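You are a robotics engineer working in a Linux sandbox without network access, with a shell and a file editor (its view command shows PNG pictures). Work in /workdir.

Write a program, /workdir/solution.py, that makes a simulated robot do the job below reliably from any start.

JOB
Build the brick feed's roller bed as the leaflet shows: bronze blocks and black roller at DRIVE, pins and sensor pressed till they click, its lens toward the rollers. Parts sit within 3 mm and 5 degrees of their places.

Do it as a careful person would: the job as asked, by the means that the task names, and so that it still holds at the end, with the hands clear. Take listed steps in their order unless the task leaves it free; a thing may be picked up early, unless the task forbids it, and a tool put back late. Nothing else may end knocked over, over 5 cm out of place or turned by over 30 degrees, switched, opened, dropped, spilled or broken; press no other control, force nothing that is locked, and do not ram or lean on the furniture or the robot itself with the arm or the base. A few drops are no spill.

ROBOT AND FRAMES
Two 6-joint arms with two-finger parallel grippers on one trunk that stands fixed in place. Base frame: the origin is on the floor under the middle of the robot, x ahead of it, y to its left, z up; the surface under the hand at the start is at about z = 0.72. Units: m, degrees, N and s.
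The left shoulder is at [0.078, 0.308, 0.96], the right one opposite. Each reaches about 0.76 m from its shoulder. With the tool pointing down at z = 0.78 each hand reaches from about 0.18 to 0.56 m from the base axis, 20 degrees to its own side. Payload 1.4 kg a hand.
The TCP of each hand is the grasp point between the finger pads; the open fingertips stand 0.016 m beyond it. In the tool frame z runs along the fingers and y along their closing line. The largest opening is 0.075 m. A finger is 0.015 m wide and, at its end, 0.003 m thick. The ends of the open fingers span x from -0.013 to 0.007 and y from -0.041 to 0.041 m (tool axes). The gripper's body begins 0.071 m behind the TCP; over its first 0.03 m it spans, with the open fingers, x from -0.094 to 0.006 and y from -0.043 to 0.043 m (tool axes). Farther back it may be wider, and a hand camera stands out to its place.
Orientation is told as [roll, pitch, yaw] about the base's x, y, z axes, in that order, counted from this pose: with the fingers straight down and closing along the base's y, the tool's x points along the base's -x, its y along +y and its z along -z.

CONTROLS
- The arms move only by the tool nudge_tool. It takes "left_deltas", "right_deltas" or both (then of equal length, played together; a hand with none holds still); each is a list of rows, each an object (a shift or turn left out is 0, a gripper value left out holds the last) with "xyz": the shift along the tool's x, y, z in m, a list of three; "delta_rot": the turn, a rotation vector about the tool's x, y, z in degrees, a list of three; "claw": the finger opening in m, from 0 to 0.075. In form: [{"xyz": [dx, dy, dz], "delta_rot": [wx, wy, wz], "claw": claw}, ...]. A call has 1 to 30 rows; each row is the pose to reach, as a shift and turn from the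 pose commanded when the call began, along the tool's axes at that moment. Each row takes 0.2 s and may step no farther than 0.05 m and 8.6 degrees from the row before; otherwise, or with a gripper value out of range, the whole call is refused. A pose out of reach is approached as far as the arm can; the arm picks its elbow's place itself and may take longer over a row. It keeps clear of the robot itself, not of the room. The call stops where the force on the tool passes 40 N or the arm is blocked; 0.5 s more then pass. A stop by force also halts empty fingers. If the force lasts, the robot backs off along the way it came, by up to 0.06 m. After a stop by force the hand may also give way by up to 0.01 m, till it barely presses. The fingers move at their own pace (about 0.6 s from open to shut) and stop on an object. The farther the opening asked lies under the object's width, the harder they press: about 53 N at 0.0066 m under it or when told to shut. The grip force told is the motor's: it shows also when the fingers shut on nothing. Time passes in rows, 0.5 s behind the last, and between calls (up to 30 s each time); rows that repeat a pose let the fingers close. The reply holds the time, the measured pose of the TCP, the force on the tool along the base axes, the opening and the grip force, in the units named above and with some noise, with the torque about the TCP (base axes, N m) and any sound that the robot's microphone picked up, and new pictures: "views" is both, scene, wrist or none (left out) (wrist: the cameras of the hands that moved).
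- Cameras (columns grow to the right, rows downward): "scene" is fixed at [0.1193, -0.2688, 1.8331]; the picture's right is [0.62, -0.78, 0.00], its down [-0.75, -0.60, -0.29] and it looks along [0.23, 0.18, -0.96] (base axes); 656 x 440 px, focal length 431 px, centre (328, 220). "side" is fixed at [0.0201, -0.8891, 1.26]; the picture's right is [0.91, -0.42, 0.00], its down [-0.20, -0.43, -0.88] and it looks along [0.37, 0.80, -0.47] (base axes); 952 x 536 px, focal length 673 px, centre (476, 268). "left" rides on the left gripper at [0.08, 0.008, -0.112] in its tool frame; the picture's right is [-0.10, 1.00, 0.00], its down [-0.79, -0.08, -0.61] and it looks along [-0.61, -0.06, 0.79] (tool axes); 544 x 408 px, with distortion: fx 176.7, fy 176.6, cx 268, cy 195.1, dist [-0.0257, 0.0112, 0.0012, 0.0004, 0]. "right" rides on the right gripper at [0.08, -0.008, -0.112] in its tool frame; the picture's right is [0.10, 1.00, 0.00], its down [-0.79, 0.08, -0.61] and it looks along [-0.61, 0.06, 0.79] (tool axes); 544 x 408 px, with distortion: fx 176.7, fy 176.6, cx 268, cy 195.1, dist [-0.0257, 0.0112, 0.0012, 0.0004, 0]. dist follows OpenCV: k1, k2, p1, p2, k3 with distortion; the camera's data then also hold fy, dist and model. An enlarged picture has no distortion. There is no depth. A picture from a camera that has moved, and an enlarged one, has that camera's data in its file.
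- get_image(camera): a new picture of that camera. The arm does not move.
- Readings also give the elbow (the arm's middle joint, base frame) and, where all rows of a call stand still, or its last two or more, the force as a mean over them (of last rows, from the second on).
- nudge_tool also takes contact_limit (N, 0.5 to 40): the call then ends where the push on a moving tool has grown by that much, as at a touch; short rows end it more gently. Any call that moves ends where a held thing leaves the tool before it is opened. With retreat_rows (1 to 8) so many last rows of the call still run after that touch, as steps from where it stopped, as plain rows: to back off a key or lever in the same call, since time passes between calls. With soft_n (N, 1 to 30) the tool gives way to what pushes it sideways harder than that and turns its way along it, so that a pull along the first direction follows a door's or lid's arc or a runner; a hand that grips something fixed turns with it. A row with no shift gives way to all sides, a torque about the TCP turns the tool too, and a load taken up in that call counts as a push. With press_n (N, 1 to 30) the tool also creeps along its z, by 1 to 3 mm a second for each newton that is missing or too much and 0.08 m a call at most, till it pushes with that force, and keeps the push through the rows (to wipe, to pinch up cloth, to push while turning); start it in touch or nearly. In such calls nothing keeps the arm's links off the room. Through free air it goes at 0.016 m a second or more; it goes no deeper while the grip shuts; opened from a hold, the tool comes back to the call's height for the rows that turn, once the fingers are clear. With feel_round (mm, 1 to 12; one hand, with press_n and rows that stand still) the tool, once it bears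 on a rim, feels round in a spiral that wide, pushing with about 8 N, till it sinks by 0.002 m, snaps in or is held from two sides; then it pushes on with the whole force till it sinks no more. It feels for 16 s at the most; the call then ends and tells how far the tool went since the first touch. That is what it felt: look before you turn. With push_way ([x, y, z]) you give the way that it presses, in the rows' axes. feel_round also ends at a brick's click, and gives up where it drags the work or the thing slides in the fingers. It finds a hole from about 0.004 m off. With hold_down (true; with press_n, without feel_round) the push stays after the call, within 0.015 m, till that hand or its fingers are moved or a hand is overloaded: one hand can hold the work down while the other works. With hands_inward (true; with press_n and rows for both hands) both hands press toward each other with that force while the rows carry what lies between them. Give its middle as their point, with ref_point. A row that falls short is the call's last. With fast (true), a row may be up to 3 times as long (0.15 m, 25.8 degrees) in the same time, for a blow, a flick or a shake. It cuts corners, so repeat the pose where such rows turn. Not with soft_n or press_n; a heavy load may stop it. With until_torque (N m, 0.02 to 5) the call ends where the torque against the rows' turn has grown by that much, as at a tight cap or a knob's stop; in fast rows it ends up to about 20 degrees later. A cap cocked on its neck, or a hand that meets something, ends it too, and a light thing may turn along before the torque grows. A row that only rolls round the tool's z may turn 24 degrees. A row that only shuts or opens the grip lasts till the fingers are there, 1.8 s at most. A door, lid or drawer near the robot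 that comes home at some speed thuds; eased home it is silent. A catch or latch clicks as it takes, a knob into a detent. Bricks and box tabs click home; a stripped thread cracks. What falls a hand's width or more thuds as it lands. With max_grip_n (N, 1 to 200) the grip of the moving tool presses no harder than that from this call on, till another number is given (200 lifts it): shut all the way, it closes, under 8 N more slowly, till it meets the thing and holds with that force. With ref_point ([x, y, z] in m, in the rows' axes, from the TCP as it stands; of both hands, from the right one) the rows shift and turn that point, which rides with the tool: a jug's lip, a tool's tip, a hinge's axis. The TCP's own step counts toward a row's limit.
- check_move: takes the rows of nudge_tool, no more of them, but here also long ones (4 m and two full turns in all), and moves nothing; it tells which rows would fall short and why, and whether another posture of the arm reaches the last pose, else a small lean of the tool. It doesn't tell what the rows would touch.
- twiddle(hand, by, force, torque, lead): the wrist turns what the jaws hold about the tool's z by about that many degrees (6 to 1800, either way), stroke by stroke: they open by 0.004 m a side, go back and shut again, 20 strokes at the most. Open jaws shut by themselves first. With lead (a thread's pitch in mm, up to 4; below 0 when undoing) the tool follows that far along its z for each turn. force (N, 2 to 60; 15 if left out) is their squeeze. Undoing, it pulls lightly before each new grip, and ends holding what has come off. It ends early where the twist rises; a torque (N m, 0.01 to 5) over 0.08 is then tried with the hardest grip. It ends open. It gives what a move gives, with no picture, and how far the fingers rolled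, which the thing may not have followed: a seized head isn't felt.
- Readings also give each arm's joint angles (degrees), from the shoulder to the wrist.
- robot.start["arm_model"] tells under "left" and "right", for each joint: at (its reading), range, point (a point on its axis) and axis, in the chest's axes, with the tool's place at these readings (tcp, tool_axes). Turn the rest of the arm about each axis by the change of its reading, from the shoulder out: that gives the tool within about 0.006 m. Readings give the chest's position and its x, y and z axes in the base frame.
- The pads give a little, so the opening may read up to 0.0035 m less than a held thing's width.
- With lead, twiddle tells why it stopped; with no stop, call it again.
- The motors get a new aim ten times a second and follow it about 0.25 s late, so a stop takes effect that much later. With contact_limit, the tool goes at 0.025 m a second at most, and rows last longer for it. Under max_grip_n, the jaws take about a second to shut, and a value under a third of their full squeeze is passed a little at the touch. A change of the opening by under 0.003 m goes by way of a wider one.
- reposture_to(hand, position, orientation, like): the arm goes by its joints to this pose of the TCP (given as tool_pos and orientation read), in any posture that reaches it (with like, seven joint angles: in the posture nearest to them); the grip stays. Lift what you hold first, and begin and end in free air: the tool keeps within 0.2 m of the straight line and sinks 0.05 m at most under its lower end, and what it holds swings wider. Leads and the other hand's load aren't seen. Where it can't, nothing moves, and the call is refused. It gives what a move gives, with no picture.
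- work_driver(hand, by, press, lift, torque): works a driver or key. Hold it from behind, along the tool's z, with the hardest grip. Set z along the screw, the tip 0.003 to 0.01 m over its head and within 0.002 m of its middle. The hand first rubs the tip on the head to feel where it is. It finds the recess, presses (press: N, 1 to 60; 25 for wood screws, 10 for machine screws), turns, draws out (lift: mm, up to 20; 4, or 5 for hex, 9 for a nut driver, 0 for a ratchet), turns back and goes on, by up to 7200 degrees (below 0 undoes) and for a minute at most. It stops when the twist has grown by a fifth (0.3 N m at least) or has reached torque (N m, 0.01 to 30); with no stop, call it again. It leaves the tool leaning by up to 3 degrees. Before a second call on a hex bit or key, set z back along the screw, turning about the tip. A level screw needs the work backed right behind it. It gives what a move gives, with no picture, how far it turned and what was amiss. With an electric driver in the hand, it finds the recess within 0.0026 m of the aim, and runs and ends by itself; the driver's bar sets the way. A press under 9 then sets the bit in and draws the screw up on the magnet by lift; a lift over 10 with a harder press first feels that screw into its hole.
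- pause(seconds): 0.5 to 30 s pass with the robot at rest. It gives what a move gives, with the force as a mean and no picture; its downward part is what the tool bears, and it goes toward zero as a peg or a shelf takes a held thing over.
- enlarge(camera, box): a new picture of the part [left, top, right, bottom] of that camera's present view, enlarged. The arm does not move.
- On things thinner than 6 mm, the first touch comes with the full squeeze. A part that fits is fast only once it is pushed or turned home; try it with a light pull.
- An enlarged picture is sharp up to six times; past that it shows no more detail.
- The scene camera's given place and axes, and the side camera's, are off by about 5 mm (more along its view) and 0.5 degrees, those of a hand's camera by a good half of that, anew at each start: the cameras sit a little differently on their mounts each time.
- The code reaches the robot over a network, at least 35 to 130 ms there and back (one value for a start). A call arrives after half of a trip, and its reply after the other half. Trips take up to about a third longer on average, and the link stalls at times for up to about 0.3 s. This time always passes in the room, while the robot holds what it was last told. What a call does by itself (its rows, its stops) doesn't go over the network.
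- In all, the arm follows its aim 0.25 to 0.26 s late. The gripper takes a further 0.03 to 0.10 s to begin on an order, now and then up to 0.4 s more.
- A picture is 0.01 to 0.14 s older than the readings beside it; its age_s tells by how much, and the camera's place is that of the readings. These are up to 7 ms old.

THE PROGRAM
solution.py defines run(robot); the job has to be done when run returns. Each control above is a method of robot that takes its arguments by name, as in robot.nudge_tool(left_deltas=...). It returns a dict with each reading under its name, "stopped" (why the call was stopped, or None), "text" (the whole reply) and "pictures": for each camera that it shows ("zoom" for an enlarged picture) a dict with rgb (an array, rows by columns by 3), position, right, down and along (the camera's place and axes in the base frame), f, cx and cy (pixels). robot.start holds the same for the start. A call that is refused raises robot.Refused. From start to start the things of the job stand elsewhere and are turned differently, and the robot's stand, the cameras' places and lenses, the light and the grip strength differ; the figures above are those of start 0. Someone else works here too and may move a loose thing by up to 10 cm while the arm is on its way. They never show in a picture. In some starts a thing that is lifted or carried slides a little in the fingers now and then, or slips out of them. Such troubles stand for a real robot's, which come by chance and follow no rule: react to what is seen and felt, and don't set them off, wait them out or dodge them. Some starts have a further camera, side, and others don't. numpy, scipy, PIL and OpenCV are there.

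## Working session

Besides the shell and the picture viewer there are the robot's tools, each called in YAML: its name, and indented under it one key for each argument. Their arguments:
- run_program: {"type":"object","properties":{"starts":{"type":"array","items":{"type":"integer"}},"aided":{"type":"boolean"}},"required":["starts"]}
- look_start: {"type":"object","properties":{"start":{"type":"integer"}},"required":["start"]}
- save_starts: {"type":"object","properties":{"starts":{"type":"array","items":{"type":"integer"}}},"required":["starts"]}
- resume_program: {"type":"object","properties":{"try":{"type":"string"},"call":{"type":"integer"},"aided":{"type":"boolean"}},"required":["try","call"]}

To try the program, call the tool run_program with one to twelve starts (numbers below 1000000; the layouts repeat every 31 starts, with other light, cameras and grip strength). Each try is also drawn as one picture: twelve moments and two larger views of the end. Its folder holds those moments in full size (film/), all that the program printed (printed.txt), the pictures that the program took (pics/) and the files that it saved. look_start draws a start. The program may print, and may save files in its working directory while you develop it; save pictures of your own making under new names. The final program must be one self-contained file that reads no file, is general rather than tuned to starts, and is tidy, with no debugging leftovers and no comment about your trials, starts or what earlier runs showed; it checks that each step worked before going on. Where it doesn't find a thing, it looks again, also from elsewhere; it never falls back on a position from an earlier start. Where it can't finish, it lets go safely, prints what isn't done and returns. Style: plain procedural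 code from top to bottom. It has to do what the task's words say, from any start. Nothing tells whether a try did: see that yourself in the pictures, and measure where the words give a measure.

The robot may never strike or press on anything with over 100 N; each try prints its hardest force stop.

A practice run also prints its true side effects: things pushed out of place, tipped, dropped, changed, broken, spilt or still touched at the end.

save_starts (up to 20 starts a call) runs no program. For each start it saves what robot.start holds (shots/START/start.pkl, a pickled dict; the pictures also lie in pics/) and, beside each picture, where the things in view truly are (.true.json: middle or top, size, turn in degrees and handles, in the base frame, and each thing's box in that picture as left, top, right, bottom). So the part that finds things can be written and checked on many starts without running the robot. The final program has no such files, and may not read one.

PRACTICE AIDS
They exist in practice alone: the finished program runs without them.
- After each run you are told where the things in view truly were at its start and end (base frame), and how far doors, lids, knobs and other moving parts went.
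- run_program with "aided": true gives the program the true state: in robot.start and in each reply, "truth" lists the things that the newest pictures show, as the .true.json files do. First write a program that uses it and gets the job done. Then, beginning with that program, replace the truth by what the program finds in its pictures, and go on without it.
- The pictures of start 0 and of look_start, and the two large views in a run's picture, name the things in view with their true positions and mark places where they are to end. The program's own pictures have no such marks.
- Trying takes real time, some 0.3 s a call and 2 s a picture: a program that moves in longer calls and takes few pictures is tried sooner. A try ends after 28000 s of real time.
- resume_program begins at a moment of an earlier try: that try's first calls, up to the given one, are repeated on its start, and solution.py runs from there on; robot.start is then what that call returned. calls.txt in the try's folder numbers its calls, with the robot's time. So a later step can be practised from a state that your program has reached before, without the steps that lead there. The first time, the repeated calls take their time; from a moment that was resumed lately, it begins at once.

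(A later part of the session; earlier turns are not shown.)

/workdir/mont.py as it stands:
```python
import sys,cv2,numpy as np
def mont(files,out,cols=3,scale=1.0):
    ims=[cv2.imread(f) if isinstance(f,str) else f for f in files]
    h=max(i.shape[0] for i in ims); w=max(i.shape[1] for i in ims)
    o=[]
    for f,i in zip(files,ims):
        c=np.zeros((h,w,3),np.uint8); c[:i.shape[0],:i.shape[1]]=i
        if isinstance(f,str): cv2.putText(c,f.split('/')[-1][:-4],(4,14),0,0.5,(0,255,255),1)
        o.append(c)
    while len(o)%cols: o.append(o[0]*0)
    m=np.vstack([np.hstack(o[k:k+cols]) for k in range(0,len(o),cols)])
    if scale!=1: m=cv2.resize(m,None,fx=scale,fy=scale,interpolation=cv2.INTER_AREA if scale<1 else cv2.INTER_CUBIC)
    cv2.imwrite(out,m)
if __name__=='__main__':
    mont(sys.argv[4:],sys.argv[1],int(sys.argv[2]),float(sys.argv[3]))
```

```bash
cd /workdir; cat src/job.py src/hooks.py
```

```text
# ------------------------------------------------------------------ taking a part

VIEW_SIZE = {"block": 70, "pin": 75, "sensor": 85, "roller": 230, "bar": 230}
GRIP = {"block": 40, "pin": 40, "sensor": 40, "roller": 50, "bar": 50}


def backed_off(tool, millimetres):
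    """The tool pose drawn back upward, between the planes of its fingers."""
    return pose(unit(EZ - tool[2, 1] * tool[:3, 1]) * millimetres * MM) @ tool


def lying_spread(thing, mm, degrees):
    """The covariance of a thing that lies on something."""
    reach = thing["shape"]["radius"] / MM
    return spread_in(spread_of((mm, mm, 0.7), (1, 1, min(degrees, 60 * mm / reach))), pose(thing["T"][:3, 3]), thing["T"])


def look_at(robot, hand, thing, mm=1.5):
    view = close_view(robot, hand, carry(thing["T"], thing["shape"]["middle"]), VIEW_SIZE[family(thing["kind"])] + 15 * mm)
    if not sight(hand, view, thing, lying_spread(thing, mm, 2.5 * mm)):
        raise Mishap(f"a {thing['kind']} is not where it was")


def look_in_hand(robot, hand, view=None):
    """Finds how the held part sits in the fingers."""
    arm, tool = ARMS[hand], true_pose(hand)
    thing, T = arm["held"], tool @ arm["grip"]
    plays = (1,) if view else (1, 3)
    view = view or close_view(robot, hand, carry(T, thing["shape"]["middle"]), VIEW_SIZE[family(thing["kind"])])
    for play in plays:
        spread = spread_in(spread_of((1.5 * play, 0.5, 1.5 * play), (1.5, 3 * play, 1.5)), tool @ shift(z=10), T)
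        seen, _, share = locate(view, thing["shape"], T, spread, in_the_way(hand, thing), 3 * play)
        if share > 0.65:
            arm["grip"], thing["T"] = inverse(tool) @ seen, seen
            return
    raise Mishap(f"a {thing['kind']} is not in the fingers as it should be")


def pick(robot, thing, to_go):
    """Takes a part in the way that is cheapest to finish from. Gives the hand that holds it."""
    _, hand, tool, width, opening = best_grasp(thing, to_go)
    arm = ARMS[hand]
    park(robot, "left" if hand == "right" else "right")
    if not arm.get("calibrated"):
        calibrate(robot, hand)
    travel(robot, hand, backed_off(tool, 55), opening)
    look_at(robot, hand, thing, 2.5)
    cost, hand, tool, width, opening = best_grasp(thing, to_go, [hand], tool)
    if not np.isfinite(cost):
        raise Mishap(f"a {thing['kind']} can't be taken as planned")
    grasp = inverse(thing["T"]) @ tool
    glide(robot, hand, backed_off(tool, 28), claw=opening)
    look_at(robot, hand, thing)
    tool = thing["T"] @ grasp
    settle(robot, hand, backed_off(tool, 22), (1.3, 1.3, 5))
    glide(robot, hand, backed_off(tool, 1), 0.2)
    settle(robot, hand, tool, (2, 2, 1.6))
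    note("grasp miss", inverse(tool) @ true_pose(hand), tool)
    squeeze(robot, hand, 0, max_grip_n=GRIP[family(thing["kind"])])
    if not width - 4.5 < arm["width"] < width + 6:
        raise Mishap(f"the fingers missed a {thing['kind']}")
    grip = inverse(true_pose(hand)) @ thing["T"]
    grip[:3, :3] = Rotation.align_vectors([EY], [grip[:3, :3] @ closing_axis(thing["kind"], grip)])[0].as_matrix() @ grip[:3, :3]
    grip[1, 3] = 0
    arm.update(held=thing, grip=grip)
    glide(robot, hand, raised(true_pose(hand), 35))
    look_in_hand(robot, hand)
    return hand


def closing_axis(name, grip):
    """The direction in a held part's frame along which the fingers lie flat on it."""
    if family(name) in ("pin", "roller"):
        return unit(grip[1, :3] * ((1, 1, 0) if name == "pin" else (0, 1, 1)))
    return max((sign * axis for axis, _, _ in HOLDS[family(name)] for sign in (1, -1)), key=lambda axis: axis @ grip[1, :3])


# ------------------------------------------------------------------ putting a part down or in

def held_pose(hand):
    return true_pose(hand) @ ARMS[hand]["grip"]


def let_go(robot, hand):
    arm = ARMS[hand]
    ease(robot, hand)
    arm["held"]["T"], arm["held"] = held_pose(hand), None
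    squeeze(robot, hand, min(arm["width"] + 9, 75), max_grip_n=200)
    glide(robot, hand, backed_off(true_pose(hand), 35), 0.3)


def put_down(robot, hand, T):
    """Sets the held part on the bench at the pose T."""
    arm = ARMS[hand]
    travel(robot, hand, raised(T, 25) @ inverse(arm["grip"]))
    look_in_hand(robot, hand)
    thing, free = arm["held"], arm["force"][2]
    for depth in (-2, 1.5, 4, 7):
        glide(robot, hand, raised(T, -depth) @ inverse(arm["grip"]), 0.2)
        if arm["force"][2] > free + 2.5 or depth > 0 and held_pose(hand)[2, 3] > T[2, 3] + (3 - depth) * MM:
            break
    note("set down", inverse(T) @ held_pose(hand), T)
    let_go(robot, hand)
    thing["T"] = righted(thing)


def righted(thing):
    """The resting pose that a part on the bench falls to."""
    T, rests = thing["T"], KINDS[thing["kind"]]["rests"]
    ups = [sign * rest[2, :3] for rest in rests for sign in (1, -1)]
    if family(thing["kind"]) in ("pin", "roller"):
        ups = [unit(T[2, :3] * ((1, 1, 0) if thing["kind"] == "pin" else (0, 1, 1)))]
    up = max(ups, key=lambda u: u @ T[2, :3])
    return resting(thing["shape"], pose(T[:3, 3], Rotation.align_vectors([EZ], [T[:3, :3] @ up])[0].as_matrix() @ T[:3, :3]), BENCH)


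def take_aim(robot, hand, place):
    """Looks at the frame and the held part together."""
    arm = ARMS[hand]
    view = close_view(robot, hand, (held_pose(hand)[:3, 3] + place[:3, 3]) / 2, max(150, VIEW_SIZE[family(arm["held"]["kind"])]))
    if not sight(hand, view, WORLD["frame"], spread_of(0.05, 0.02), 0.5):
        raise Mishap("the hand's camera does not find the frame")
    look_in_hand(robot, hand, view)


# For each kind: the point that goes in first, and how far above its seat the part is when that point touches (mm).
ENTRY = {"block": ((0, 0, -13), 26), "roller": ((0, 0, 0), 14), "bar": ((0, 0, -5), 8), "pin": ((0, 0, -28.6), 20), "sensor": ((0, 0, -20), 11)}


def work_in(robot, hand, place, release):
    """Lowers the held part, turned as in the pose release, until it has entered its place."""
    arm, kind = ARMS[hand], family(ARMS[hand]["held"]["kind"])
    entry = ENTRY[kind][1]
    nose = np.array(ENTRY[kind][0]) * MM * np.sign(release[2, 2] + 1e-6)
    seat = carry(place, np.array(ENTRY[kind][0]) * MM)
    side = unit(release[:3, 2] * (1, 1, 0)) * (kind == "block")

    def tool(height, aside=0 * EZ):
        return pose(seat + height * MM * EZ + aside * MM - release[:3, :3] @ nose, release[:3, :3]) @ inverse(arm["grip"])

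    def miss():
        return (carry(held_pose(hand), nose) - seat) / MM

    def push(height, aside, force):
        bear(robot, hand, tool(height, aside), np.array(force), carry(arm["grip"], nose))
        log("push", height, np.array(force), "->", miss(), "F", arm["force"])

    travel(robot, hand, tool(entry + 28))
    look_in_hand(robot, hand)
    take_aim(robot, hand, place)
    for attempt in range(7):
        glide(robot, hand, tool(entry + 9, 2.5 * side))
        take_aim(robot, hand, place)
        settle(robot, hand, tool(entry + 7, 2.5 * side), (1.2 if kind == "block" else 0.8, 0.8, 3))
        log("hover", miss(), "F", arm["force"])
        glide(robot, hand, tool(entry - 3, 2.5 * side), 0.1)
        log("down", miss(), "F", arm["force"])
        for step in range(3):
            if miss()[2] < entry - 4.5:
                break
            way = unit(miss() * (1, 1, 0) + 2 * side)
            push(entry - 5, 0 * EZ, (-0.5 - 0.5 * step) * (way + EZ))
        if miss()[2] < entry - 3.5:
            break
        take_aim(robot, hand, place)
        log("stuck at", miss())
    else:
        raise Mishap("a part does not go in")
    depth = max((carry(release, nose) - seat)[2] / MM - 3, 0)
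    push(depth, 0 * EZ, -1.0 * EZ)
    if kind in ("pin", "sensor"):
        for force in (3, 6, 10, 14, 18, 23):
            push(miss()[2], miss() * (1, 1, 0), -force * EZ)
    take_aim(robot, hand, place)
    log("in at", miss())


def check_seat(robot, hand, thing, place):
    """Whether a part sits in its place, as the hand's camera sees it."""
    view = close_view(robot, hand, place[:3, 3], max(130, VIEW_SIZE[family(thing["kind"])]))
    sight(hand, view, WORLD["frame"], spread_of(0.05, 0.02), 0.5)
    place = min(alike(thing["kind"], place), key=lambda T: np.linalg.norm(pose_twist(inverse(T) @ thing["T"])[3:]))
    spread = spread_in(spread_of((0.7, 0.7, 5), 1.5), pose(place[:3, 3]), place)
    thing["T"], _, share = locate(view, thing["shape"], raised(place, 2), spread, in_the_way(hand, thing), 3)
    note("seat", inverse(place) @ thing["T"], place)
    thing["placed"] = share > 0.55 and np.abs(corners_of(thing["shape"], thing["T"]) - corners_of(thing["shape"], place)).max() < 2.5 * MM
    return thing["placed"]


# ------------------------------------------------------------------ the job

STEPS = ["bronze block", "nylon block", "drive roller", "steel roller", "bar", "pin", "sensor"]


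def open_places(name):
    taken = [thing["T"][:3, 3] for thing in WORLD["things"] if thing["kind"] == name and thing.get("placed")]
    return [place for place in places_for(name) if all(np.linalg.norm(place[:3, 3] - spot) > 0.02 for spot in taken)]


def move_one(robot, name):
    """Brings one part of a kind into its place, or a step nearer to it."""
    places, maps = open_places(name), obstacles()
    loose = [thing for thing in WORLD["things"] if thing["kind"] == name and not thing.get("placed")]
    if not loose:
        raise Mishap(f"a {name} is missing")
    for effort, fair in enumerate((1.7, 4, np.inf)):
        to_go, stops, onward = ways_on(name, places, maps, effort)
        cost, thing = min(((best_grasp(thing, to_go)[0], thing) for thing in loose), key=lambda pair: pair[0])
        if cost < fair:
            break
    else:
        raise Mishap(f"no way to take a {name}")
    log("PLAN", name, cost, effort, thing["T"][:3, 3] * 1000)
    hand = pick(robot, thing, to_go)
    arm, maps = ARMS[hand], obstacles(thing)
    goals = [(goal, place) for place in places for goal in release_poses(name, place)]
    k, direct = best_release(hand, [goal for goal, _ in goals], maps)
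    if direct > 1.3:
        if not len(stops):
            _, stops, onward = ways_on(name, places, maps, 2)
        axis = closing_axis(name, arm["grip"])
        square = pose(axes=Rotation.align_vectors([EY], [axis])[0].as_matrix()) if family(name) in ("pin", "roller") else np.eye(4)
        tilts = range(-TILTS[family(name)], TILTS[family(name)] + 1, ANGLE_STEP)
        ways = [(T @ square @ turn(axis, tilt), cost + abs(tilt) / 50) for T, cost in zip(stops, onward) if np.isfinite(cost) for tilt in tilts]
        j, roundabout = best_release(hand, [(raised(T, 1), cost) for T, cost in ways], maps)
        log("direct", direct, "roundabout", roundabout)
        if roundabout < direct:
            return put_down(robot, hand, resting(thing["shape"], ways[j][0], BENCH))
    if not np.isfinite(direct):
        raise Mishap(f"nowhere to put a {name}")
    (release, _), place = goals[k]
    log("PUT", hand, direct, inverse(WORLD["frame"]["T"]) @ release, "q", joints_to(hand, release @ inverse(arm["grip"])))
    work_in(robot, hand, place, release)
    let_go(robot, hand)
    if not check_seat(robot, hand, thing, place):
        raise Mishap(f"a {name} is not seated")


def recover(robot):
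    for hand, arm in ARMS.items():
        if arm["held"]:
            raise SystemExit
        if np.abs(arm["q"] - PARKED).max() > 6:
            glide(robot, hand, backed_off(true_pose(hand), 30))
    survey(robot)


def run(robot):
    if not resume():
        for hand in SIDE:
            wake(robot, hand)
        survey(robot)
    for name in STEPS:
        mishaps = 0
        while open_places(name):
            try:
                move_one(robot, name)
                checkpoint()
            except Mishap as mishap:
                log("MISHAP", mishap)
                mishaps += 1
                if mishaps > 2:
                    return
                recover(robot)
    for hand in SIDE:
        park(robot, hand)


# ---- development hooks (not part of the final program)
import time as _time, traceback as _tb, pickle as _pickle, os as _os
_LOG = open('log.txt', 'w', buffering=1); _N = {'call': 0, 'pic': 0, 't0': _time.time()}
np.set_printoptions(suppress=True, linewidth=220, precision=1)
def _f(x):
    if isinstance(x, np.ndarray) and x.shape == (4, 4): return str(pose_twist(x) / np.r_[[MM] * 3, [DEG] * 3])
    return '%.2f' % x if isinstance(x, (float, np.floating)) else str(x)
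def log(*a): print(_N['call'], *map(_f, a), file=_LOG)
def note(what, D, T=None):
    if T is not None: R = pose(axes=T[:3, :3]); D = R @ D @ inverse(R)
    log(what, D)
class _Proxy:
    def __init__(s, r): s.r = r; s.start = r.start; s.Refused = r.Refused
    def __getattr__(s, name):
        def call(**k):
            r = getattr(s.r, name)(**k); _N['call'] += 1
            if 'truth' in r: _N['truth'] = r['truth']
            if name != 'enlarge':
                h = k.get('hand') or ('left' if 'left_deltas' in k else 'right')
                o = {a: b for a, b in k.items() if 'deltas' not in a and a not in ('position', 'orientation', 'like', 'hand')}
                if o or r.get('stopped'):
                    log('  >', name, h[0], o, 'F', np.array(r[h + '_force']), 'w', 1000 * r[h + '_width'], 'g', r[h + '_grip_force'], 'STOP' if r['stopped'] else '',
                        ' | '.join(l for l in r['text'].split('\n') if not l.startswith(('left_', 'right_', 'chest', 'truth', '- ', 'time', 'left joints', 'right joints')))[:420])
                _RAW.append((_N['call'], name, k, {a: b for a, b in r.items() if a not in ('pictures', 'truth')}, {g: (ARMS[g].get('aim'), ARMS[g]['droop'].copy()) for g in ARMS}))
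            return r
        return call
_RAW = []
def _draw(view, shape, T, others, im, col):
    for u in outline(view, shape, T, others, 900)['uv']:
        x, y = np.round(u).astype(int); im[y, x] = col
_locate = locate
def locate(view, shape, T, spread, others=(), rounds=2):
    out = _locate(view, shape, T, spread, others, rounds)
    if view['rgb'].shape[1] == 544 and 400 < view['rgb'].shape[0] < 415:
        name = next((k for k in KINDS if KINDS[k]['shape'] is shape), 'frame' if shape is FRAME else 'tips').split()[-1]
        im = (255 * (view['rgb'][:, :, ::-1] / 255.) ** 0.75).astype(np.uint8); _draw(view, shape, out[0], others, im, (255, 0, 255))
        _N['pic'] += 1; cv2.imwrite('o%04d_%d_%s.jpg' % (_N['call'], _N['pic'] % 10, name), im, [cv2.IMWRITE_JPEG_QUALITY, 93])
        R = pose(axes=T[:3, :3]); log('  see', name, out[2], R @ inverse(T) @ out[0] @ inverse(R))
        _SEEN.append((_N['call'], name, {k: v for k, v in view.items() if k not in ('memo', 'rgb')}, T, spread, [({k: s[k] for k in ('planes', 'first', 'middle', 'radius', 'pieces')}, t) for s, t in others if np.linalg.norm(t[:3, 3] - T[:3, 3]) < 0.22 + s['radius']], out))
    return out
_SEEN = []
def checkpoint():
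    W = dict(WORLD, things=[{k: v for k, v in t.items() if k != 'shape'} for t in WORLD['things']]); W.pop('frame')
    import zlib; open('state%d.z' % _N['call'], 'wb').write(zlib.compress(_pickle.dumps((W, {h: dict(a, lens=dict(a['lens'], memo={}, rgb=a['lens']['rgb'] * 0)) for h, a in ARMS.items()}, _N['scene'])), 1)); log('checkpoint')
def resume():
    if not RESUME: return False
    import zlib, base64; W, A, _N['scene'] = _pickle.loads(zlib.decompress(base64.b64decode(RESUME))); WORLD.update(W); ARMS.update(A)
    for t in WORLD['things']: t['shape'] = FRAME if t['kind'] == 'frame' else KINDS[t['kind']]['shape']
    WORLD['frame'] = WORLD['things'][0]; _N['proxy'].start = dict(_N['proxy'].start, pictures={'scene': _N['scene']}); _N['call'] = RESUME_CALL
    return True
_run = run
def run(robot):
    _N['proxy'] = _Proxy(robot)
    if not RESUME: _N['scene'] = dict(robot.start['pictures']['scene']); _N['scene']['rgb'] = _N['scene']['rgb'] * 0
    try: _run(_N['proxy'])
    except BaseException: log(_tb.format_exc()); print('crash')
    log('end', _time.time() - _N['t0']); _pickle.dump((_RAW, _SEEN, WORLD.get('frame', {}).get('T')), open('raw.pkl', 'wb'))
```

```bash
cd /workdir; cat src/plan.py src/scene.py; cat dev.py t.py t3.py
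```

```text
# ------------------------------------------------------------------ planning grasps

ANGLE_STEP = 5
TIGHT = np.array([np.inf, 1.6, 0.6, 0.25, 0.08, 0.0])
TILTS = {"block": 20, "sensor": 10, "pin": 20, "roller": 0, "bar": 0}
GRASPS = {}


def grasps_of(name):
    """Tool poses in the frame of a kind of part, each row turning round one closing axis, with their widths and costs."""
    if name not in GRASPS:
        rows = []
        for axis, width, spots in HOLDS[family(name)]:
            points = hand_points("left", width + 4)
            for y, (spot, depth, cost) in itertools.product((axis, -axis), spots):
                for angle in range(0, 360, ANGLE_STEP):
                    T = pose(np.array(spot) * MM, np.c_[np.cross(y, EZ), y, EZ]) @ turn(EY, angle) @ shift(z=depth - 16)
                    rows.append((T, width, cost if depth_in(KINDS[name]["shape"], carry(T, points)).min() > MM else np.inf))
        GRASPS[name] = [np.array(column) for column in zip(*rows)]
    return GRASPS[name]


def tool_costs(hand, tools, widths, maps):
    """How awkward each tool pose is for an arm, and how many of the margins it keeps with the fingers that far apart."""
    model = ARMS[hand]["model"]
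    costs, kept = np.full(len(tools), np.inf), np.zeros(len(tools), int)
    index = np.flatnonzero((tools[:, 2, 2] < -0.35) & (np.abs(tools[:, 2, 1]) < 0.65))
    q, spare = joints_for(hand, pose(-model[15:] * MM) @ tools[index])
    edge = np.minimum(q - model[:6] - LOWEST, HIGHEST - q + model[:6]).min(1)
    fine = (edge > 2) & (spare > 1.5 * MM)
    index, edge, spare = index[fine], edge[fine], spare[fine] / MM
    costs[index] = (0.3 * np.clip(1 - edge / 12, 0, 1) + 0.4 * np.clip(1 - spare / 12, 0, 1) + 0.3 * np.clip(1 - spare / 60, 0, 1)
                    + 0.3 * (1 + tools[index, 2, 2]) + 1.5 * tools[index, 2, 1] ** 2)
    widths = np.broadcast_to(widths, len(tools))
    for width in np.unique(widths[index]):
        some, points = index[widths[index] == width], hand_points(hand, width)
        some = some[headroom(maps[..., :1], tools[some], points[::17])[:, 0] > 0]
        kept[some] = (headroom(maps, tools[some], points) > 0).sum(1)
    return costs + TIGHT[kept], kept


def grasp_costs(name, poses, maps, wanted=True):
    """For each pose of a part, each hand and each grasp: what it costs to have the hand there."""
    grasps, widths, own = grasps_of(name)
    index = np.flatnonzero(np.isfinite(own) & wanted)
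    tools = (np.array(poses)[:, None] @ grasps[index]).reshape(-1, 4, 4)
    costs = np.full((len(poses), 2, len(grasps)), np.inf, np.float32)
    for k, hand in enumerate(SIDE):
        costs[:, k, index] = tool_costs(hand, tools, np.tile(widths[index] + 6, len(poses)), maps)[0].reshape(len(poses), -1)
    return costs


def alike(name, T):
    """The poses in which a part looks the same as at T."""
    turns = {"block": [turn(EZ, a) for a in (0, 180)], "sensor": [UPRIGHT], "pin": [turn(EZ, a) for a in range(0, 360, 10)],
             "bar": [turn(EZ, a) @ turn(EX, b) for a in (0, 180) for b in (0, 180)],
             "roller": [turn(EZ, a) @ turn(EX, b) for a in (0, 180)[:1 + (name == "steel roller")] for b in range(0, 360, 10)]}
    return [T @ step for step in turns[family(name)]]


def release_poses(name, place):
    """The poses, with their costs, from which a part can be let into its place. A block goes in leaning a little."""
    rise, axis, tilts = {"block": (18, EX, (6, -6)), "roller": (0, EX, (0,)), "sensor": (0, EX, (0,)), "pin": (3, EY, (0, 5, -5, 10, -10)),
                         "bar": (1, EX, (0, 6, -6, 12, -12, 18, -18, 24, -24))}[family(name)]
    return [(raised(T @ turn(axis, tilt), rise + 0.14 * abs(tilt)), abs(tilt) / 25) for T in alike(name, place) for tilt in tilts]


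def free_spots(maps, radius):
    """A spread of spots on the bench with room for a thing of that radius."""
    room = cv2.distanceTransform(((maps[::2, ::2, 0] <= 1) & ~WORLD["unseen"]).astype(np.uint8), cv2.DIST_L2, 3) * 2
    spots = np.stack(np.meshgrid(np.arange(0.24, 0.58, 0.01), np.arange(-0.42, 0.42, 0.01)), -1).reshape(-1, 2)
    room, chosen = np.minimum(room[tuple(cells_of(spots).T // 2)], radius + 35), []
    for k in np.argsort(np.linalg.norm(spots - (0.38, 0), axis=1) / MM / 40 - room):
        if room[k] > radius + 10 and all(np.linalg.norm(spots[k] - other) > 0.06 for other in chosen):
            chosen.append(spots[k])
    return chosen[:14]


def stopovers(name, maps, rests):
    """Poses on the bench in which a part can be put down to be taken anew."""
    shape = KINDS[name]["shape"]
    poses = np.array([resting(shape, pose((*spot, BENCH)) @ turn(EZ, yaw) @ rest, BENCH)
                      for spot in free_spots(maps, min(shape["radius"] / MM, 22)) for yaw in range(0, 360, 15) for rest in rests])
    return poses[headroom(maps[..., -1:], raised(poses, 2), shape["points"][::5])[:, 0] > 0] if len(poses) else poses


def with_tilts(name, costs):
    """The costs of putting down, where a part may be let go a little tilted and right itself."""
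    rows = costs.reshape(len(costs), -1, 360 // ANGLE_STEP)
    steps = range(-TILTS[family(name)] // ANGLE_STEP, TILTS[family(name)] // ANGLE_STEP + 1)
    return np.min([np.roll(rows, step, 2) + abs(step) * 0.1 for step in steps], 0).reshape(costs.shape)


def ways_on(name, places, maps, effort):
    """What it costs to finish from each grasp; with more effort also by way of stopovers, which come with their costs."""
    goals = [goal for place in places for goal in release_poses(name, place)]
    to_go = (grasp_costs(name, [T for T, _ in goals], maps) + np.array([cost for _, cost in goals])[:, None, None]).min(0)
    rests = {"pin": [ON_END], "block": KINDS[name]["rests"], "sensor": KINDS[name]["rests"]}.get(family(name), [UPRIGHT])
    poses = stopovers(name, maps, rests if effort > 1 else rests[:1]) if effort else []
    if not len(poses):
        return to_go, [], []
    there = grasp_costs(name, poses, maps)
    putting, own = with_tilts(name, there), grasps_of(name)[2]
    for _ in range(3):
        onward = 1 + (there + to_go + own).min((1, 2))
        to_go = np.minimum(to_go, (putting + onward[:, None, None]).min(0))
    return to_go, poses, onward


def best_grasp(thing, to_go, hands=SIDE, near=None):
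    """The cheapest way to take a thing: (cost, hand, tool pose, width, opening). With near, it stays close to that tool pose."""
    name, maps = thing["kind"], obstacles(thing)
    grasps, widths, own = grasps_of(name)
    askew = (0, 12, -12, 24, -24) if family(name) in ("block", "sensor") else (0, 15, -15) if name == "pin" else (0,)
    poses = np.array([pose(T[:3, 3]) @ turn(EZ, yaw) @ pose(axes=T[:3, :3]) for T in alike(name, thing["T"]) for yaw in askew])
    costs = grasp_costs(name, poses, maps, np.isfinite(to_go).any(0)) + to_go + own
    costs += np.tile(np.abs(askew) / 20, len(poses) // len(askew))[:, None, None]
    costs[:, [hand not in hands for hand in SIDE]] = np.inf
    if near is not None:
        agree = np.einsum("ij,pik,gkj->pg", near[:3, :3], poses[:, :3, :3], grasps[:, :3, :3], optimize=True)
        costs += np.arccos(np.clip((agree - 1) / 2, -1, 1))[:, None] / DEG / 40
    p, k, g = np.unravel_index(costs.argmin(), costs.shape)
    hand, tool = list(SIDE)[k], poses[p] @ grasps[g]
    kept = tool_costs(hand, tool[None], widths[g] + 6, maps)[1][0]
    return float(costs.min()), hand, tool, widths[g], widths[g] + 6 + 1.3 * MARGINS[max(kept, 1) - 1]


def best_release(hand, goals, maps):
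    """Of (pose, cost) goals for the held part, the cheapest one, with its whole cost."""
    arm = ARMS[hand]
    tools = np.array([T for T, _ in goals]) @ inverse(arm["grip"])
    costs = tool_costs(hand, tools, round(arm["width"]) + 7, maps)[0] + [cost for _, cost in goals]
    return int(costs.argmin()), float(costs.min())


def places_for(name):
    """Where the parts of a kind belong, the far side first."""
    slots = {"bronze block": (90,), "nylon block": (30, -30, -90)}.get(name, ())
    local = {"drive roller": [shift(0, 90, 44.4)], "steel roller": [shift(0, y, 44.4) for y in (30, -30, -90)],
             "bar": [shift(x, 0, 59) @ turn(EZ, 90) for x in (70, -70)], "sensor": [shift(102, 0, 67.5) @ turn(EZ, 180)],
             "pin": [shift(x, y, 72.6) for x in (70, -70) for y in (122, -122)]
             }.get(name, [shift(x, y, 41) @ turn(EZ, 90) for x in (70, -70) for y in slots])
    return [WORLD["frame"]["T"] @ T for T in local]


# ------------------------------------------------------------------ surveying the bench

def arm_pixels(view):
    """Where the arms and their platform stand in a view."""
    cube, pieces = box(*[(-1, 1)] * 3) * MM, [box((-200, 180), (-420, 420), (720, 865)) * MM]
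    for hand, side in SIDE.items():
        q, tool = ARMS[hand]["q"] * DEG, true_pose(hand)
        out = np.array([np.cos(q[0]), -side * np.sin(q[0]), 0])
        shoulder = np.array([0.06, 0.3 * side, 0.96]) + 0.02 * out
        elbow = shoulder + UPPER_ARM * (np.sin(q[1]) * out + np.cos(q[1]) * EZ)
        links = [shoulder - 0.1 * EZ, elbow, carry(tool, (-0.044, 0, -0.24)), carry(tool, (-0.044, 0, -0.06))]
        pieces += [np.vstack([a + 65 * cube, b + 65 * cube]) for a, b in zip(links, links[1:])]
        pieces += [carry(tool, np.vstack([box((-10, 10), (-50, 50), (20,)), CAMERA]) * MM)]
    return silhouette(view, [({"pieces": pieces}, np.eye(4))])


def map_ground(view, camera, blind):
    """A height map of all that a view shows beside the known things: wood, cloth, leaflets and other work."""
    masks, things = colour_masks(view, camera), WORLD["things"]
    paper, cloth = large_areas(view, masks, blind)
    xy = (np.moveaxis(np.mgrid[:GRID_SIZE[0] // 2, :GRID_SIZE[1] // 2], 0, -1) * 2 + 1) * MM + GRID_CORNER

    def shown(mask, height):
        uv = project(view, np.dstack([xy, BENCH + np.broadcast_to(height, xy.shape[:2]) * MM]))
        return (sample(mask.astype(np.uint8), uv) > 0) & in_view(view, uv)

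    per_mm = pixels_per_mm(view, WORLD["frame"]["T"][:3, 3])
    rest = ~(masks["bench"] | blind | paper | cloth | silhouette(view, solids(things), 2.5 * per_mm)) & view["rgb"].any(2)
    wood = cv2.morphologyEx((rest & masks["wood"]).astype(np.uint8), cv2.MORPH_OPEN, disc(per_mm)) > 0
    other = cv2.morphologyEx((rest & ~cv2.dilate(wood.astype(np.uint8), disc(3 * per_mm)).astype(bool)).astype(np.uint8), cv2.MORPH_OPEN, disc(4 * per_mm))
    low = WORLD.setdefault("bar stand", np.zeros(GRID_SIZE, np.float32))
    for thing in things:
        if thing["kind"] == "bar" and abs(thing["T"][2, 3] - BENCH - 13 * MM) < 3 * MM:
            stamp(low, make_shape([box((-135, 135), (-40, 40), (0, 1))], edges=False), thing["T"])
    heights = np.where(low[::2, ::2] > 0, 7.0 * shown(wood, 8), 20.0 * shown(wood, 16))
    for mask, height in ((other, 45), (cloth, 55)):
        heights = np.maximum(heights, height * (shown(mask, height / 3) | shown(mask, height)))
    for contour in cv2.findContours(paper.astype(np.uint8), cv2.RETR_EXTERNAL, cv2.CHAIN_APPROX_SIMPLE)[0]:
        corners = on_level(view, cv2.approxPolyDP(cv2.convexHull(contour), 3, True)[:, 0], BENCH)[:, :2]
        inward = (np.roll(corners, 1, 0) - corners) @ [[0, 1], [-1, 0]]
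        inward *= np.sign(((corners.mean(0) - corners) * inward).sum(1))[:, None]
        front = np.argmax(inward[:, 0])
        slope = np.clip(1.7 * (xy - corners[front]) @ unit(inward[front]) / MM + 5, 0, 270)
        sheet = cv2.drawContours(np.zeros(paper.shape, np.uint8), [contour], 0, 1, -1)
        heights = np.maximum(heights, slope * np.maximum.accumulate(shown(sheet, slope), 0))
    heights[xy[..., 0] < 0.18] = 145
    WORLD["unseen"] = shown(blind | ~view["rgb"].any(2), 20) | ~shown(np.ones_like(blind), 20)
    WORLD["ground"] = cv2.resize(heights.astype(np.float32), GRID_SIZE[::-1], interpolation=cv2.INTER_NEAREST)


def scene_view(robot):
    """A sharp view of the work area, put together from enlarged pictures of the scene camera."""
    wide = make_view(robot.start["pictures"]["scene"])
    full = np.array(wide["rgb"].shape[1::-1])
    hull = cv2.convexHull(project(wide, AREA).astype(np.float32))
    low, high, size = np.maximum(hull.min((0, 1)), 0), np.minimum(hull.max((0, 1)), full), full / 4
    tiles = []
    for index in np.ndindex(*np.ceil((high - low) / (size - 3)).astype(int)):
        a = np.clip(low + (size - 3) * index, 0, full - size)
        b = a + size
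        if cv2.intersectConvexConvex(hull, np.float32([a, (b[0], a[1]), b, (a[0], b[1])]))[0] > 20:
            tiles.append(robot.enlarge(camera="scene", box=[int(v) for v in (*a, *b)])["pictures"]["zoom"])
    return stitch(tiles)


def survey(robot):
    """Finds the frame and every part that is not in its place yet."""
    for hand in SIDE:
        park(robot, hand)
    view = scene_view(robot)
    if "frame" not in WORLD:
        seen = find_frame(view, colour_masks(view, "scene"))
        if seen is None:
            raise Mishap("the frame is not in view")
        level = pose((*seen[:2, 3], BENCH)) @ turn(EZ, np.arctan2(seen[1, 0], seen[0, 0]) / DEG)
        WORLD["frame"] = {"kind": "frame", "shape": FRAME, "T": level, "placed": True}
        WORLD["things"], WORLD["scene error"] = [WORLD["frame"]], level @ inverse(seen)
    view["T"] = WORLD["scene error"] @ view["T"]
    known, blind = [thing for thing in WORLD["things"] if thing.get("placed")], arm_pixels(view)
    wanted = {name: kind["count"] - sum(thing["kind"] == name for thing in known) for name, kind in KINDS.items()}
    WORLD["things"] = known + find_things(view, "scene", wanted, known, blind)
    map_ground(view, "scene", blind)


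def calibrate(robot, hand):
    """Teaches an arm where it truly is by showing it the frame from several sides."""
    frame, foot = WORLD["frame"], np.array([0.06, 0.3 * SIDE[hand], BENCH])
    way = frame["T"][:3, 3] - foot
    further, seen = np.clip(np.linalg.norm(way) / MM - 560, -80, 60), 0
    for out, up, lean, roll, swing in ((340, 210, 0, 0, 0), (400, 160, 25, 35, -10), (300, 150, -10, -35, 10), (420, 140, 42, -15, 0)):
        travel(robot, hand, pose(foot) @ turn(EZ, np.arctan2(way[1], way[0]) / DEG + swing) @ shift(out + further, 0, up)
               @ turn(EY, -lean) @ turn(EZ, roll) @ pose(axes=DOWN))
        seen += sight(hand, close_view(robot, hand, carry(frame["T"], 0.03 * EZ), 420), frame, spread_of(0.1, 0.02), rounds=3 if seen else 8)
    if seen < 2:
        raise Mishap(f"the {hand} hand's camera does not find the frame")
    ARMS[hand]["calibrated"] = True
import json,pickle,glob,sys,time,os
for _f in ('geo','see','arm','things','survey','room','motion','scene','plan','job'):
    if os.path.exists(f'/workdir/src/{_f}.py'): exec(compile(open(f'/workdir/src/{_f}.py').read(),f'src/{_f}.py','exec'))
from mont import mont
np.set_printoptions(suppress=True,linewidth=200,precision=2)
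def loadp(f):
    c=json.load(open(f[:-4]+'.json')); c['rgb']=cv2.imread(f)[:,:,::-1].copy(); return c
def load(f): return make_view(loadp(f))
def draw(view,things,others=(),scale=1.5,col=(0,0,255),im=None,gamma=1):
    if im is None: im=cv2.resize((255*(view['rgb'][:,:,::-1]/255.)**gamma).astype(np.uint8),None,fx=scale,fy=scale,interpolation=cv2.INTER_CUBIC)
    for k,(s,T) in enumerate(things):
        l=outline(view,s,T,list(others)+[t for j,t in enumerate(things) if j!=k],3000)
        for u in l['uv']:
            x,y=np.round((u+.5)*scale-.5).astype(int); im[y,x]=col
    return im
STARTS=[0,1,2,4,5,6,7,8,9,11,13,16]
def fake(s):
    "world from the stored survey of a start"
    WORLD.clear(); WORLD['bench colour']={}
    v=pickle.load(open(f'/tmp/sv{s}.pkl','rb')); v['T'],F,th=pickle.load(open(f'/tmp/th{s}.pkl','rb'))
    for t in th: t['shape']=KINDS[t['kind']]['shape']
    WORLD['frame']={'kind':'frame','shape':FRAME,'T':F,'placed':True}; WORLD['things']=[WORLD['frame']]+th
    for h in SIDE: ARMS[h]={'q':np.array([-55.,15,95,70,90,0]),'model':np.zeros(18),'held':None}
    map_ground(v,'scene',arm_pixels(v)); return v
def hmap():
    h=obstacles()[150:900,150:1450,0]; return cv2.applyColorMap(np.clip(np.sqrt(h)*24,0,255).astype(np.uint8),cv2.COLORMAP_TURBO)[::-1,::-1]
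exec(open('dev.py').read())
ims=[]
for s in (map(int,sys.argv[1:]) if sys.argv[1:] else STARTS):
    WORLD['bench colour']={}
    v=pickle.load(open(f'/tmp/sv{s}.pkl','rb')); _,F,tr=pickle.load(open(f'/tmp/lv{s}.pkl','rb')); t0=time.time()
    m=colour_masks(v,'scene'); T=find_frame(v,m); v['T']=F@inverse(T)@v['T']; t1=time.time()
    cube=box(*[(-60,60)]*3)*MM; blind=silhouette(v,[({'pieces':[np.vstack([cube+np.array(a)*(1,k,1),cube+np.array(b)*(1,k,1)]) for k in (1,-1) for a,b in (((.06,.3,.9),(.11,.37,1.216)),((.11,.37,1.216),(.255,.58,1.19)),((.255,.58,1.19),(.23,.54,.99)))]},np.eye(4))])
    fr={'kind':'frame','shape':FRAME,'T':F}
    th=find_things(v,'scene',{k:KINDS[k]['count'] for k in KINDS},[fr],blind)
    print(s,'%.1f %.1f s'%(t1-t0,time.time()-t1),len(th),' '.join('%s%d'%(t['kind'][0],100*t['sure']) for t in th))
    er=[]
    for t in tr:
        if 'pin' in t['name']: continue
        b=min(th,key=lambda x:np.linalg.norm(x['T'][:3,3]-t['centre'])); er.append(np.abs(b['T'][:3,3]-t['centre']).max()/MM)
        if b['T'][2,2]<0.9 and 'roller' not in t['name']: er[-1]=-99
    print('    ',np.round(er).astype(int),[int(np.degrees(np.arccos(t['T'][2,2]))) for t in th if t['kind'] in('pin','sensor')],[int((t['T'][2,3]-BENCH)/MM) for t in th if t['kind'] in('pin','sensor')])
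    pickle.dump((v['T'],F,th),open(f'/tmp/th{s}.pkl','wb'))
    im=draw(v,solids(th),solids([fr]),1,(255,0,255)); p,c=large_areas(v,m,blind); im[p|c,0]=255; im[m['bench'],1]//=2
    g=np.stack(np.meshgrid(F[1,3]+np.arange(0.42,-0.4,-0.001),np.arange(0.82,0.2,-0.001)),-1)[...,::-1]
    ims.append(sample(im,project(v,np.dstack([g,np.full(g.shape[:2],0.72)]))))
mont(ims[:4],'pics/a.png',2)
exec(open('dev.py').read())
def lean(T): return '%d/%d'%(np.degrees(np.arccos(-T[2,2]))*np.sign(-T[2,0]+1e-6),np.degrees(np.arcsin(T[2,1])))
for s in map(int,sys.argv[1:]):
    fake(s); print('start',s,WORLD['frame']['T'][:2,3])
    for name in ['bronze block','nylon block','drive roller','steel roller','bar','pin','sensor']:
        places=places_for(name); out=[]; t0=time.time()
        while places:
            mine=[t for t in WORLD['things'] if t['kind']==name and not t.get('placed')]
            if not mine: out.append('missing'); break
            maps=obstacles()
            for effort in (0,1,2):
                to_go,poses,onward=ways_on(name,places,maps,effort)
                plans=[best_grasp(t,to_go) for t in mine]; k=int(np.argmin([p[0] for p in plans]))
                if plans[k][0]<(1.5,4,9)[effort]: break
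            c,h,tool,w,o=plans[k]; t=mine[k]
            r=np.linalg.norm(t['T'][:2,3]-(0.06,0.3*SIDE[h]))
            ARMS[h].update(grip=inverse(tool)@t['T'],width=w)
            cs=[best_release(h,release_poses(name,p),maps)[1] for p in places]; j=int(np.argmin(cs))
            out.append('%.1f%s%d(%s)'%(c,h[0],effort,lean(tool)) if np.isfinite(c) else 'NO(%.2f,%.2f)'%tuple(t['T'][:2,3]))
            t['T']=places.pop(j); t['placed']=True
        print('  ',name,'%.0fs'%(time.time()-t0),' '.join(out))
```

```bash
cd /workdir; cat src/survey.py; ls; ls runs
```

```text
# ------------------------------------------------------------------ finding things in a view

AREA = box((170, 835), (-640, 480), (1000 * BENCH,)) * MM
WORLD = {"things": [], "bench colour": {}}


def silhouette(view, things, grow=0):
    mask = np.zeros(view["rgb"].shape[:2], np.uint8)
    for shape, T in things:
        for piece in shape["pieces"]:
            points = carry(T, piece)
            if ((points - view["T"][:3, 3]) @ view["T"][:3, 2]).min() > 0.01:
                cv2.fillConvexPoly(mask, cv2.convexHull(np.round(16 * project(view, points)).astype(np.int32)), 1, shift=4)
    return cv2.dilate(mask, disc(grow)) > 0


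def disc(radius):
    return cv2.getStructuringElement(cv2.MORPH_ELLIPSE, (2 * int(round(radius)) + 1,) * 2)


def pixels_per_mm(view, point):
    return view["f"][0] * MM / max((point - view["T"][:3, 3]) @ view["T"][:3, 2], 0.05)


def crop(view, shape, T, margin):
    """The part of a view round a shape, with a margin in millimetres."""
    uv, border = project(view, corners_of(shape, T)), margin * pixels_per_mm(view, T[:3, 3]) + 8
    h, w = view["rgb"].shape[:2]
    (x0, y0), (x1, y1) = np.clip(uv.min(0) - border, 0, (w - 16, h - 16)).astype(int), np.clip(uv.max(0) + border, 16, (w, h)).astype(int)
    return dict(view, rgb=view["rgb"][y0:max(y1, y0 + 16), x0:max(x1, x0 + 16)], c=view["c"] - (x0, y0), memo={})


def smooth_patches(view):
    """Labels of the patches that no edge crosses; 0 marks the edges."""
    image = cv2.GaussianBlur(tones(view), (0, 0), 1.0)
    slope = np.sqrt((cv2.Sobel(image, cv2.CV_32F, 1, 0) ** 2 + cv2.Sobel(image, cv2.CV_32F, 0, 1) ** 2).max(2)) / 8
    edges = (slope > max(0.8, 3 * np.median(slope[slope > 0]))).astype(np.uint8)
    return cv2.connectedComponents(1 - cv2.morphologyEx(edges, cv2.MORPH_CLOSE, disc(2)), connectivity=4)[1]


def colour_masks(view, camera):
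    """Which pixels have which colour, judged against the green of the bench. Glare counts as bench."""
    if "masks" not in view["memo"]:
        image = np.log(cv2.GaussianBlur(view["rgb"].astype(np.float32), (0, 0), 0.8) + 8)
        u, v, light = image[..., 0] - image[..., 1], image[..., 2] - image[..., 1], image.mean(2)
        if camera not in WORLD["bench colour"]:
            green = (u < -0.03) & (v < -0.03) & (light > 3)
            WORLD["bench colour"][camera] = np.median(u[green]), np.median(v[green])
        u, v = u - WORLD["bench colour"][camera][0], v - WORLD["bench colour"][camera][1]
        green = (np.abs(u) < 0.065) & (v > -0.14) & (v < 0.08)
        patches = smooth_patches(view)
        greenness = np.bincount(patches.ravel(), green.ravel()) / np.maximum(np.bincount(patches.ravel()), 1)
        share, total = (cv2.GaussianBlur(a[::8, ::8].astype(np.float32), (0, 0), 10) for a in (green, green * light))
        light -= cv2.resize((total + 1e-4 * np.median(light)) / (share + 1e-4), light.shape[::-1])
        bench = green | (patches > 0) & (greenness > 0.15)[patches] & (u < 0.25) & ((light > -0.15) | (u < 0.1))
        plain = ~bench & (u > 0) & (u < 0.25) & (v > -0.06) & (v < 0.27)
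        view["memo"]["masks"] = {
            "bench": bench, "steel": plain, "frame": plain & (v > 0.1) & (light > -0.3),
            "black": plain & (light < -0.15), "white": plain & (u > 0.1) & (v < 0.095) & (light > -0.5),
            "wood": (u > 0.23) & (u < 0.55) & (v < -0.05) & (v > -0.36), "red": (u > 0.33) & (v > -0.1),
            "yellow": (u > 0.18) & (u < 0.42) & (v < -0.38), "bronze": (u > 0.22) & (u < 0.75) & (v < -0.3),
            "cloth": (u > 0.62) & (v < -0.3), "blue": (u < -0.2) & (v > 0.3)}
    return view["memo"]["masks"]


def find_frame(view, masks):
    """The frame's pose as the view tells it, or None."""
    cells = np.stack(np.meshgrid(np.arange(0.25, 0.85, 0.005), np.arange(-0.5, 0.45, 0.005), [BENCH + 0.03], indexing="ij"), -1)[:, :, 0]
    grey = sample(masks["frame"].astype(np.float32), project(view, cells))
    x, y = np.mgrid[-40:41, -40:41] * 5.0
    tries = []
    for yaw in range(-90, 90, 6):
        a, b = np.abs(x * np.cos(yaw * DEG) + y * np.sin(yaw * DEG)), np.abs(y * np.cos(yaw * DEG) - x * np.sin(yaw * DEG))
        fit = cv2.filter2D(grey, -1, 2.0 * ((a < 78) & (b < 135)) - ((a < 100) & (b < 157)), borderType=cv2.BORDER_CONSTANT)
        tries.append((fit.max(), yaw, cells.reshape(-1, 3)[fit.argmax()]))
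    _, yaw, middle = max(tries, key=lambda t: t[0])
    T = pose((*middle[:2], BENCH)) @ turn(EZ, yaw)
    view = crop(view, FRAME, T, 70)
    found = [locate(view, FRAME, T @ turn(EZ, flip), spread_of(7, (0.5, 0.5, 3)), rounds=4) for flip in (0, 180)]
    T, _, share = max(found, key=lambda f: f[2])
    return T if share > 0.6 else None


def stencil(view, kind, T, window, scale):
    """For each colour of a kind, where it shows in a scaled window of the view."""
    low, size = window
    names = sorted(set(kind["colours"]))
    labels = np.zeros(size[::-1], np.uint8)
    pieces = [carry(T, piece) for piece in kind["shape"]["pieces"]]
    for k in np.argsort([-np.linalg.norm(piece.mean(0) - view["T"][:3, 3]) for piece in pieces]):
        hull = cv2.convexHull(np.round(16 * ((project(view, pieces[k]) - low) * scale - 0.5)).astype(np.int32))
        cv2.fillConvexPoly(labels, hull, names.index(kind["colours"][k]) + 1, shift=4)
    return {name: (labels == k + 1).astype(np.float32) for k, name in enumerate(names)}


def match_rests(view, masks, kind, seed):
    """For each way of resting, the pose near the pixel seed whose outline covers most of the right colours."""
    shape = kind["shape"]
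    middle = on_level(view, seed, BENCH + kind["half"] * MM)
    reach = (shape["radius"] + np.linalg.norm(shape["middle"])) / MM
    per_mm = pixels_per_mm(view, middle)
    step = max(0.8, reach / 50)
    scale, half, play = 1 / (step * per_mm), int(1.3 * reach / step), int(0.75 * reach / step)
    to_window = np.array([[scale, 0, half + play - 0.5 - scale * seed[0]], [0, scale, half + play - 0.5 - scale * seed[1]]])
    gain = {name: 2 * cv2.warpAffine(masks[name].view(np.uint8), to_window, (2 * (half + play),) * 2).astype(np.float32) - 1
            for name in kind["colours"]}
    best = []
    for rest in kind["rests"]:
        tries = []
        for yaw in np.arange(0, 360 if len(set(kind["colours"])) > 1 or shape is BLOCK else 180, min(10.0, 300 / reach)):
            T = resting(shape, pose(middle) @ turn(EZ, yaw) @ rest, BENCH + 0.7 * kind.get("stand", 0) * MM)
            T[:3, 3] = on_level(view, seed, T[2, 3])
            drawn = stencil(view, kind, T, (seed - half / scale, (2 * half,) * 2), scale)
            fit = sum(cv2.matchTemplate(gain[name], drawn[name], cv2.TM_CCORR) * (1 + 3 * (name != kind["colours"][0]) * (name != "steel"))
                      for name in drawn)
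            T[:3, 3] = on_level(view, seed + (np.array(cv2.minMaxLoc(fit)[3]) - play) / scale, T[2, 3])
            tries.append((fit.max(), fit.max() / sum(d.sum() for d in drawn.values()), T))
        best.append(max(tries, key=lambda t: t[0]))
    return [(gained / max(b[0] for b in best), filled, T) for gained, filled, T in best if filled > 0.25]


def set_down(view, shape, T, others):
    """Slides a pose along the line of sight until the shape lies on something; None if nothing would hold it."""
    way = view["T"][:3, 3] - T[:3, 3]
    body = shape["pieces"][0] if shape is PIN else np.vstack([*shape["pieces"], shape["points"][::5]])

    def sunk(lift):
        points = carry(pose(way / way[2] * lift * MM) @ T, body)
        return min([points[:, 2].min() - BENCH + 1.5 * MM] + [depth_in(other, carry(inverse(at), points)).min() for other, at in others]) < -2 * MM

    lift = next((lift for lift in range(90) if not sunk(lift)), 0)
    return pose(way / way[2] * (lift + 2 * (lift > 0)) * MM) @ T if sunk(lift - 12) else None


def ray_spread(view, T, aside, along, tilt, yaw):
    """The covariance of a pose that is less sure along the line of sight (millimetres and degrees)."""
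    way = np.r_[unit(view["T"][:3, 3] - T[:3, 3]), 0, 0, 0] * along * MM
    return spread_in(spread_of((aside, aside, 0.5), (tilt, tilt, yaw)) + np.outer(way, way), pose(T[:3, 3]), T)


def fit_at(view, masks, name, seed, others):
    """The thing of a kind that best explains the view near the pixel seed, or None."""
    kind, fits = KINDS[name], []
    shape, reach = kind["shape"], kind["shape"]["radius"] / MM
    for gained, filled, T in match_rests(view, masks, kind, seed):
        usual = 0.06 * (T[2, 2] > 0.9) * (shape is not PIN)
        T = set_down(view, shape, T, others) if gained > 0.7 else None
        if T is not None:
            spread = ray_spread(view, T, max(1.5, reach / 30), 1 + 0.4 * kind.get("stand", 0), 1.0, min(6, 200 / reach))
            T, _, share = locate(crop(view, shape, T, 25), shape, T, spread, others, 1 + (reach > 60))
            fits.append((share + 0.5 * gained + usual, {"kind": name, "shape": shape, "T": T, "sure": share + 0.5 * min(filled, 0.8)}))
    return max(fits, key=lambda f: f[0])[1] if fits else None


def find_kind(view, masks, name, count, others):
    """Up to count things of a kind that the masks show, the surest first."""
    kind, masks, found = KINDS[name], dict(masks), []
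    per_mm = pixels_per_mm(view, on_level(view, np.array(view["rgb"].shape[1::-1]) / 2, BENCH))
    size = int(1.3 * kind["half"] * per_mm) | 1
    length = int(max(size, kind["shape"]["radius"] / MM * per_mm)) | 1
    colour = masks[kind["colours"][0]].astype(np.float32)
    dense = cv2.blur(colour, (size, size))
    merit = (dense > 0.5) * (dense + 2 * cv2.blur(colour, (length, length)))
    for _ in range(count + 12):
        _, top, _, seed = cv2.minMaxLoc(merit)
        if top == 0 or sum(thing["sure"] > 1.15 for thing in found) >= count:
            break
        cv2.circle(merit, seed, size, 0, -1)
        thing = fit_at(view, masks, name, np.array(seed, float), others + solids(found))
        if thing and thing["sure"] > 0.85:
            found.append(thing)
            covered = silhouette(view, solids([thing]), per_mm)
            merit[covered] = 0
            masks.update({key: masks[key] & ~covered for key in kind["colours"]})
    return sorted(found, key=lambda thing: -thing["sure"])[:count]


def large_areas(view, masks, blind):
    """The pixels of the leaflets and of cloth."""
    per_mm = pixels_per_mm(view, on_level(view, np.array(view["rgb"].shape[1::-1]) / 2, BENCH)) / 2
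    areas, inside = [], silhouette(view, [({"pieces": [AREA]}, np.eye(4))])
    for mask, least, sides in ((masks["white"] & inside, 30, 4), (masks["cloth"], 15, 8)):
        small = cv2.morphologyEx((mask & ~blind)[::2, ::2].astype(np.uint8), cv2.MORPH_CLOSE, disc(2 * per_mm))
        cv2.drawContours(small, cv2.findContours(small, cv2.RETR_EXTERNAL, cv2.CHAIN_APPROX_SIMPLE)[0], -1, 1, -1)
        whole = np.zeros_like(small)
        for contour in cv2.findContours(cv2.morphologyEx(small, cv2.MORPH_OPEN, disc(least * per_mm)), cv2.RETR_EXTERNAL, cv2.CHAIN_APPROX_SIMPLE)[0]:
            hull = cv2.convexHull(contour)
            simple = [cv2.approxPolyN(hull, n) for n in range(sides, min(len(hull), 9))]
            cv2.fillConvexPoly(whole, next((p for p in simple if cv2.contourArea(p) < 1.03 * cv2.contourArea(hull)), hull), 1)
        areas.append(cv2.resize(cv2.dilate(whole, disc(1)), mask.shape[::-1], interpolation=cv2.INTER_NEAREST) > 0)
    return areas


def find_things(view, camera, wanted, known, blind):
    """The wanted things {kind: count} in a view, apart from the known ones and outside the blind pixels."""
    masks = colour_masks(view, camera)
    paper, cloth = large_areas(view, masks, blind)
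    free = silhouette(view, [({"pieces": [AREA]}, np.eye(4))]) & ~(blind | paper | cloth)
    free &= ~silhouette(view, solids(t for t in known if t["kind"] not in ("frame", "holder")), 2)
    on_frame = silhouette(view, solids(t for t in known if t["kind"] == "frame"), 2)
    found = []
    for name, count in wanted.items():
        if count > 0:
            left = {key: mask & free & ~(on_frame & (key in ("steel", "black"))) for key, mask in masks.items()}
            new = find_kind(view, left, name, count, solids(known + found))
            found += new
            if name != "holder":
                free &= ~silhouette(view, solids(new), 2)
    return found
__pycache__
b.sh
dev.py
dims2.py
err1.py
err2.py
f1.py
fitdims.py
frameP.pkl
kin.py
lib0.py
mont.py
old
pics
runs
shots
solution.py
src
start0
t.py
t2.py
t3.py
x1.py
x2.py
x3.py
002_start3
003_start3
004_start3
005_start17
005_start3
006_start17
006_start3
007_start3
008_start0
008_start1
008_start11
008_start13
008_start16
008_start2
008_start4
008_start5
008_start6
008_start7
008_start8
008_start9
009_start5
010_start5
011_start5
012_start5
```

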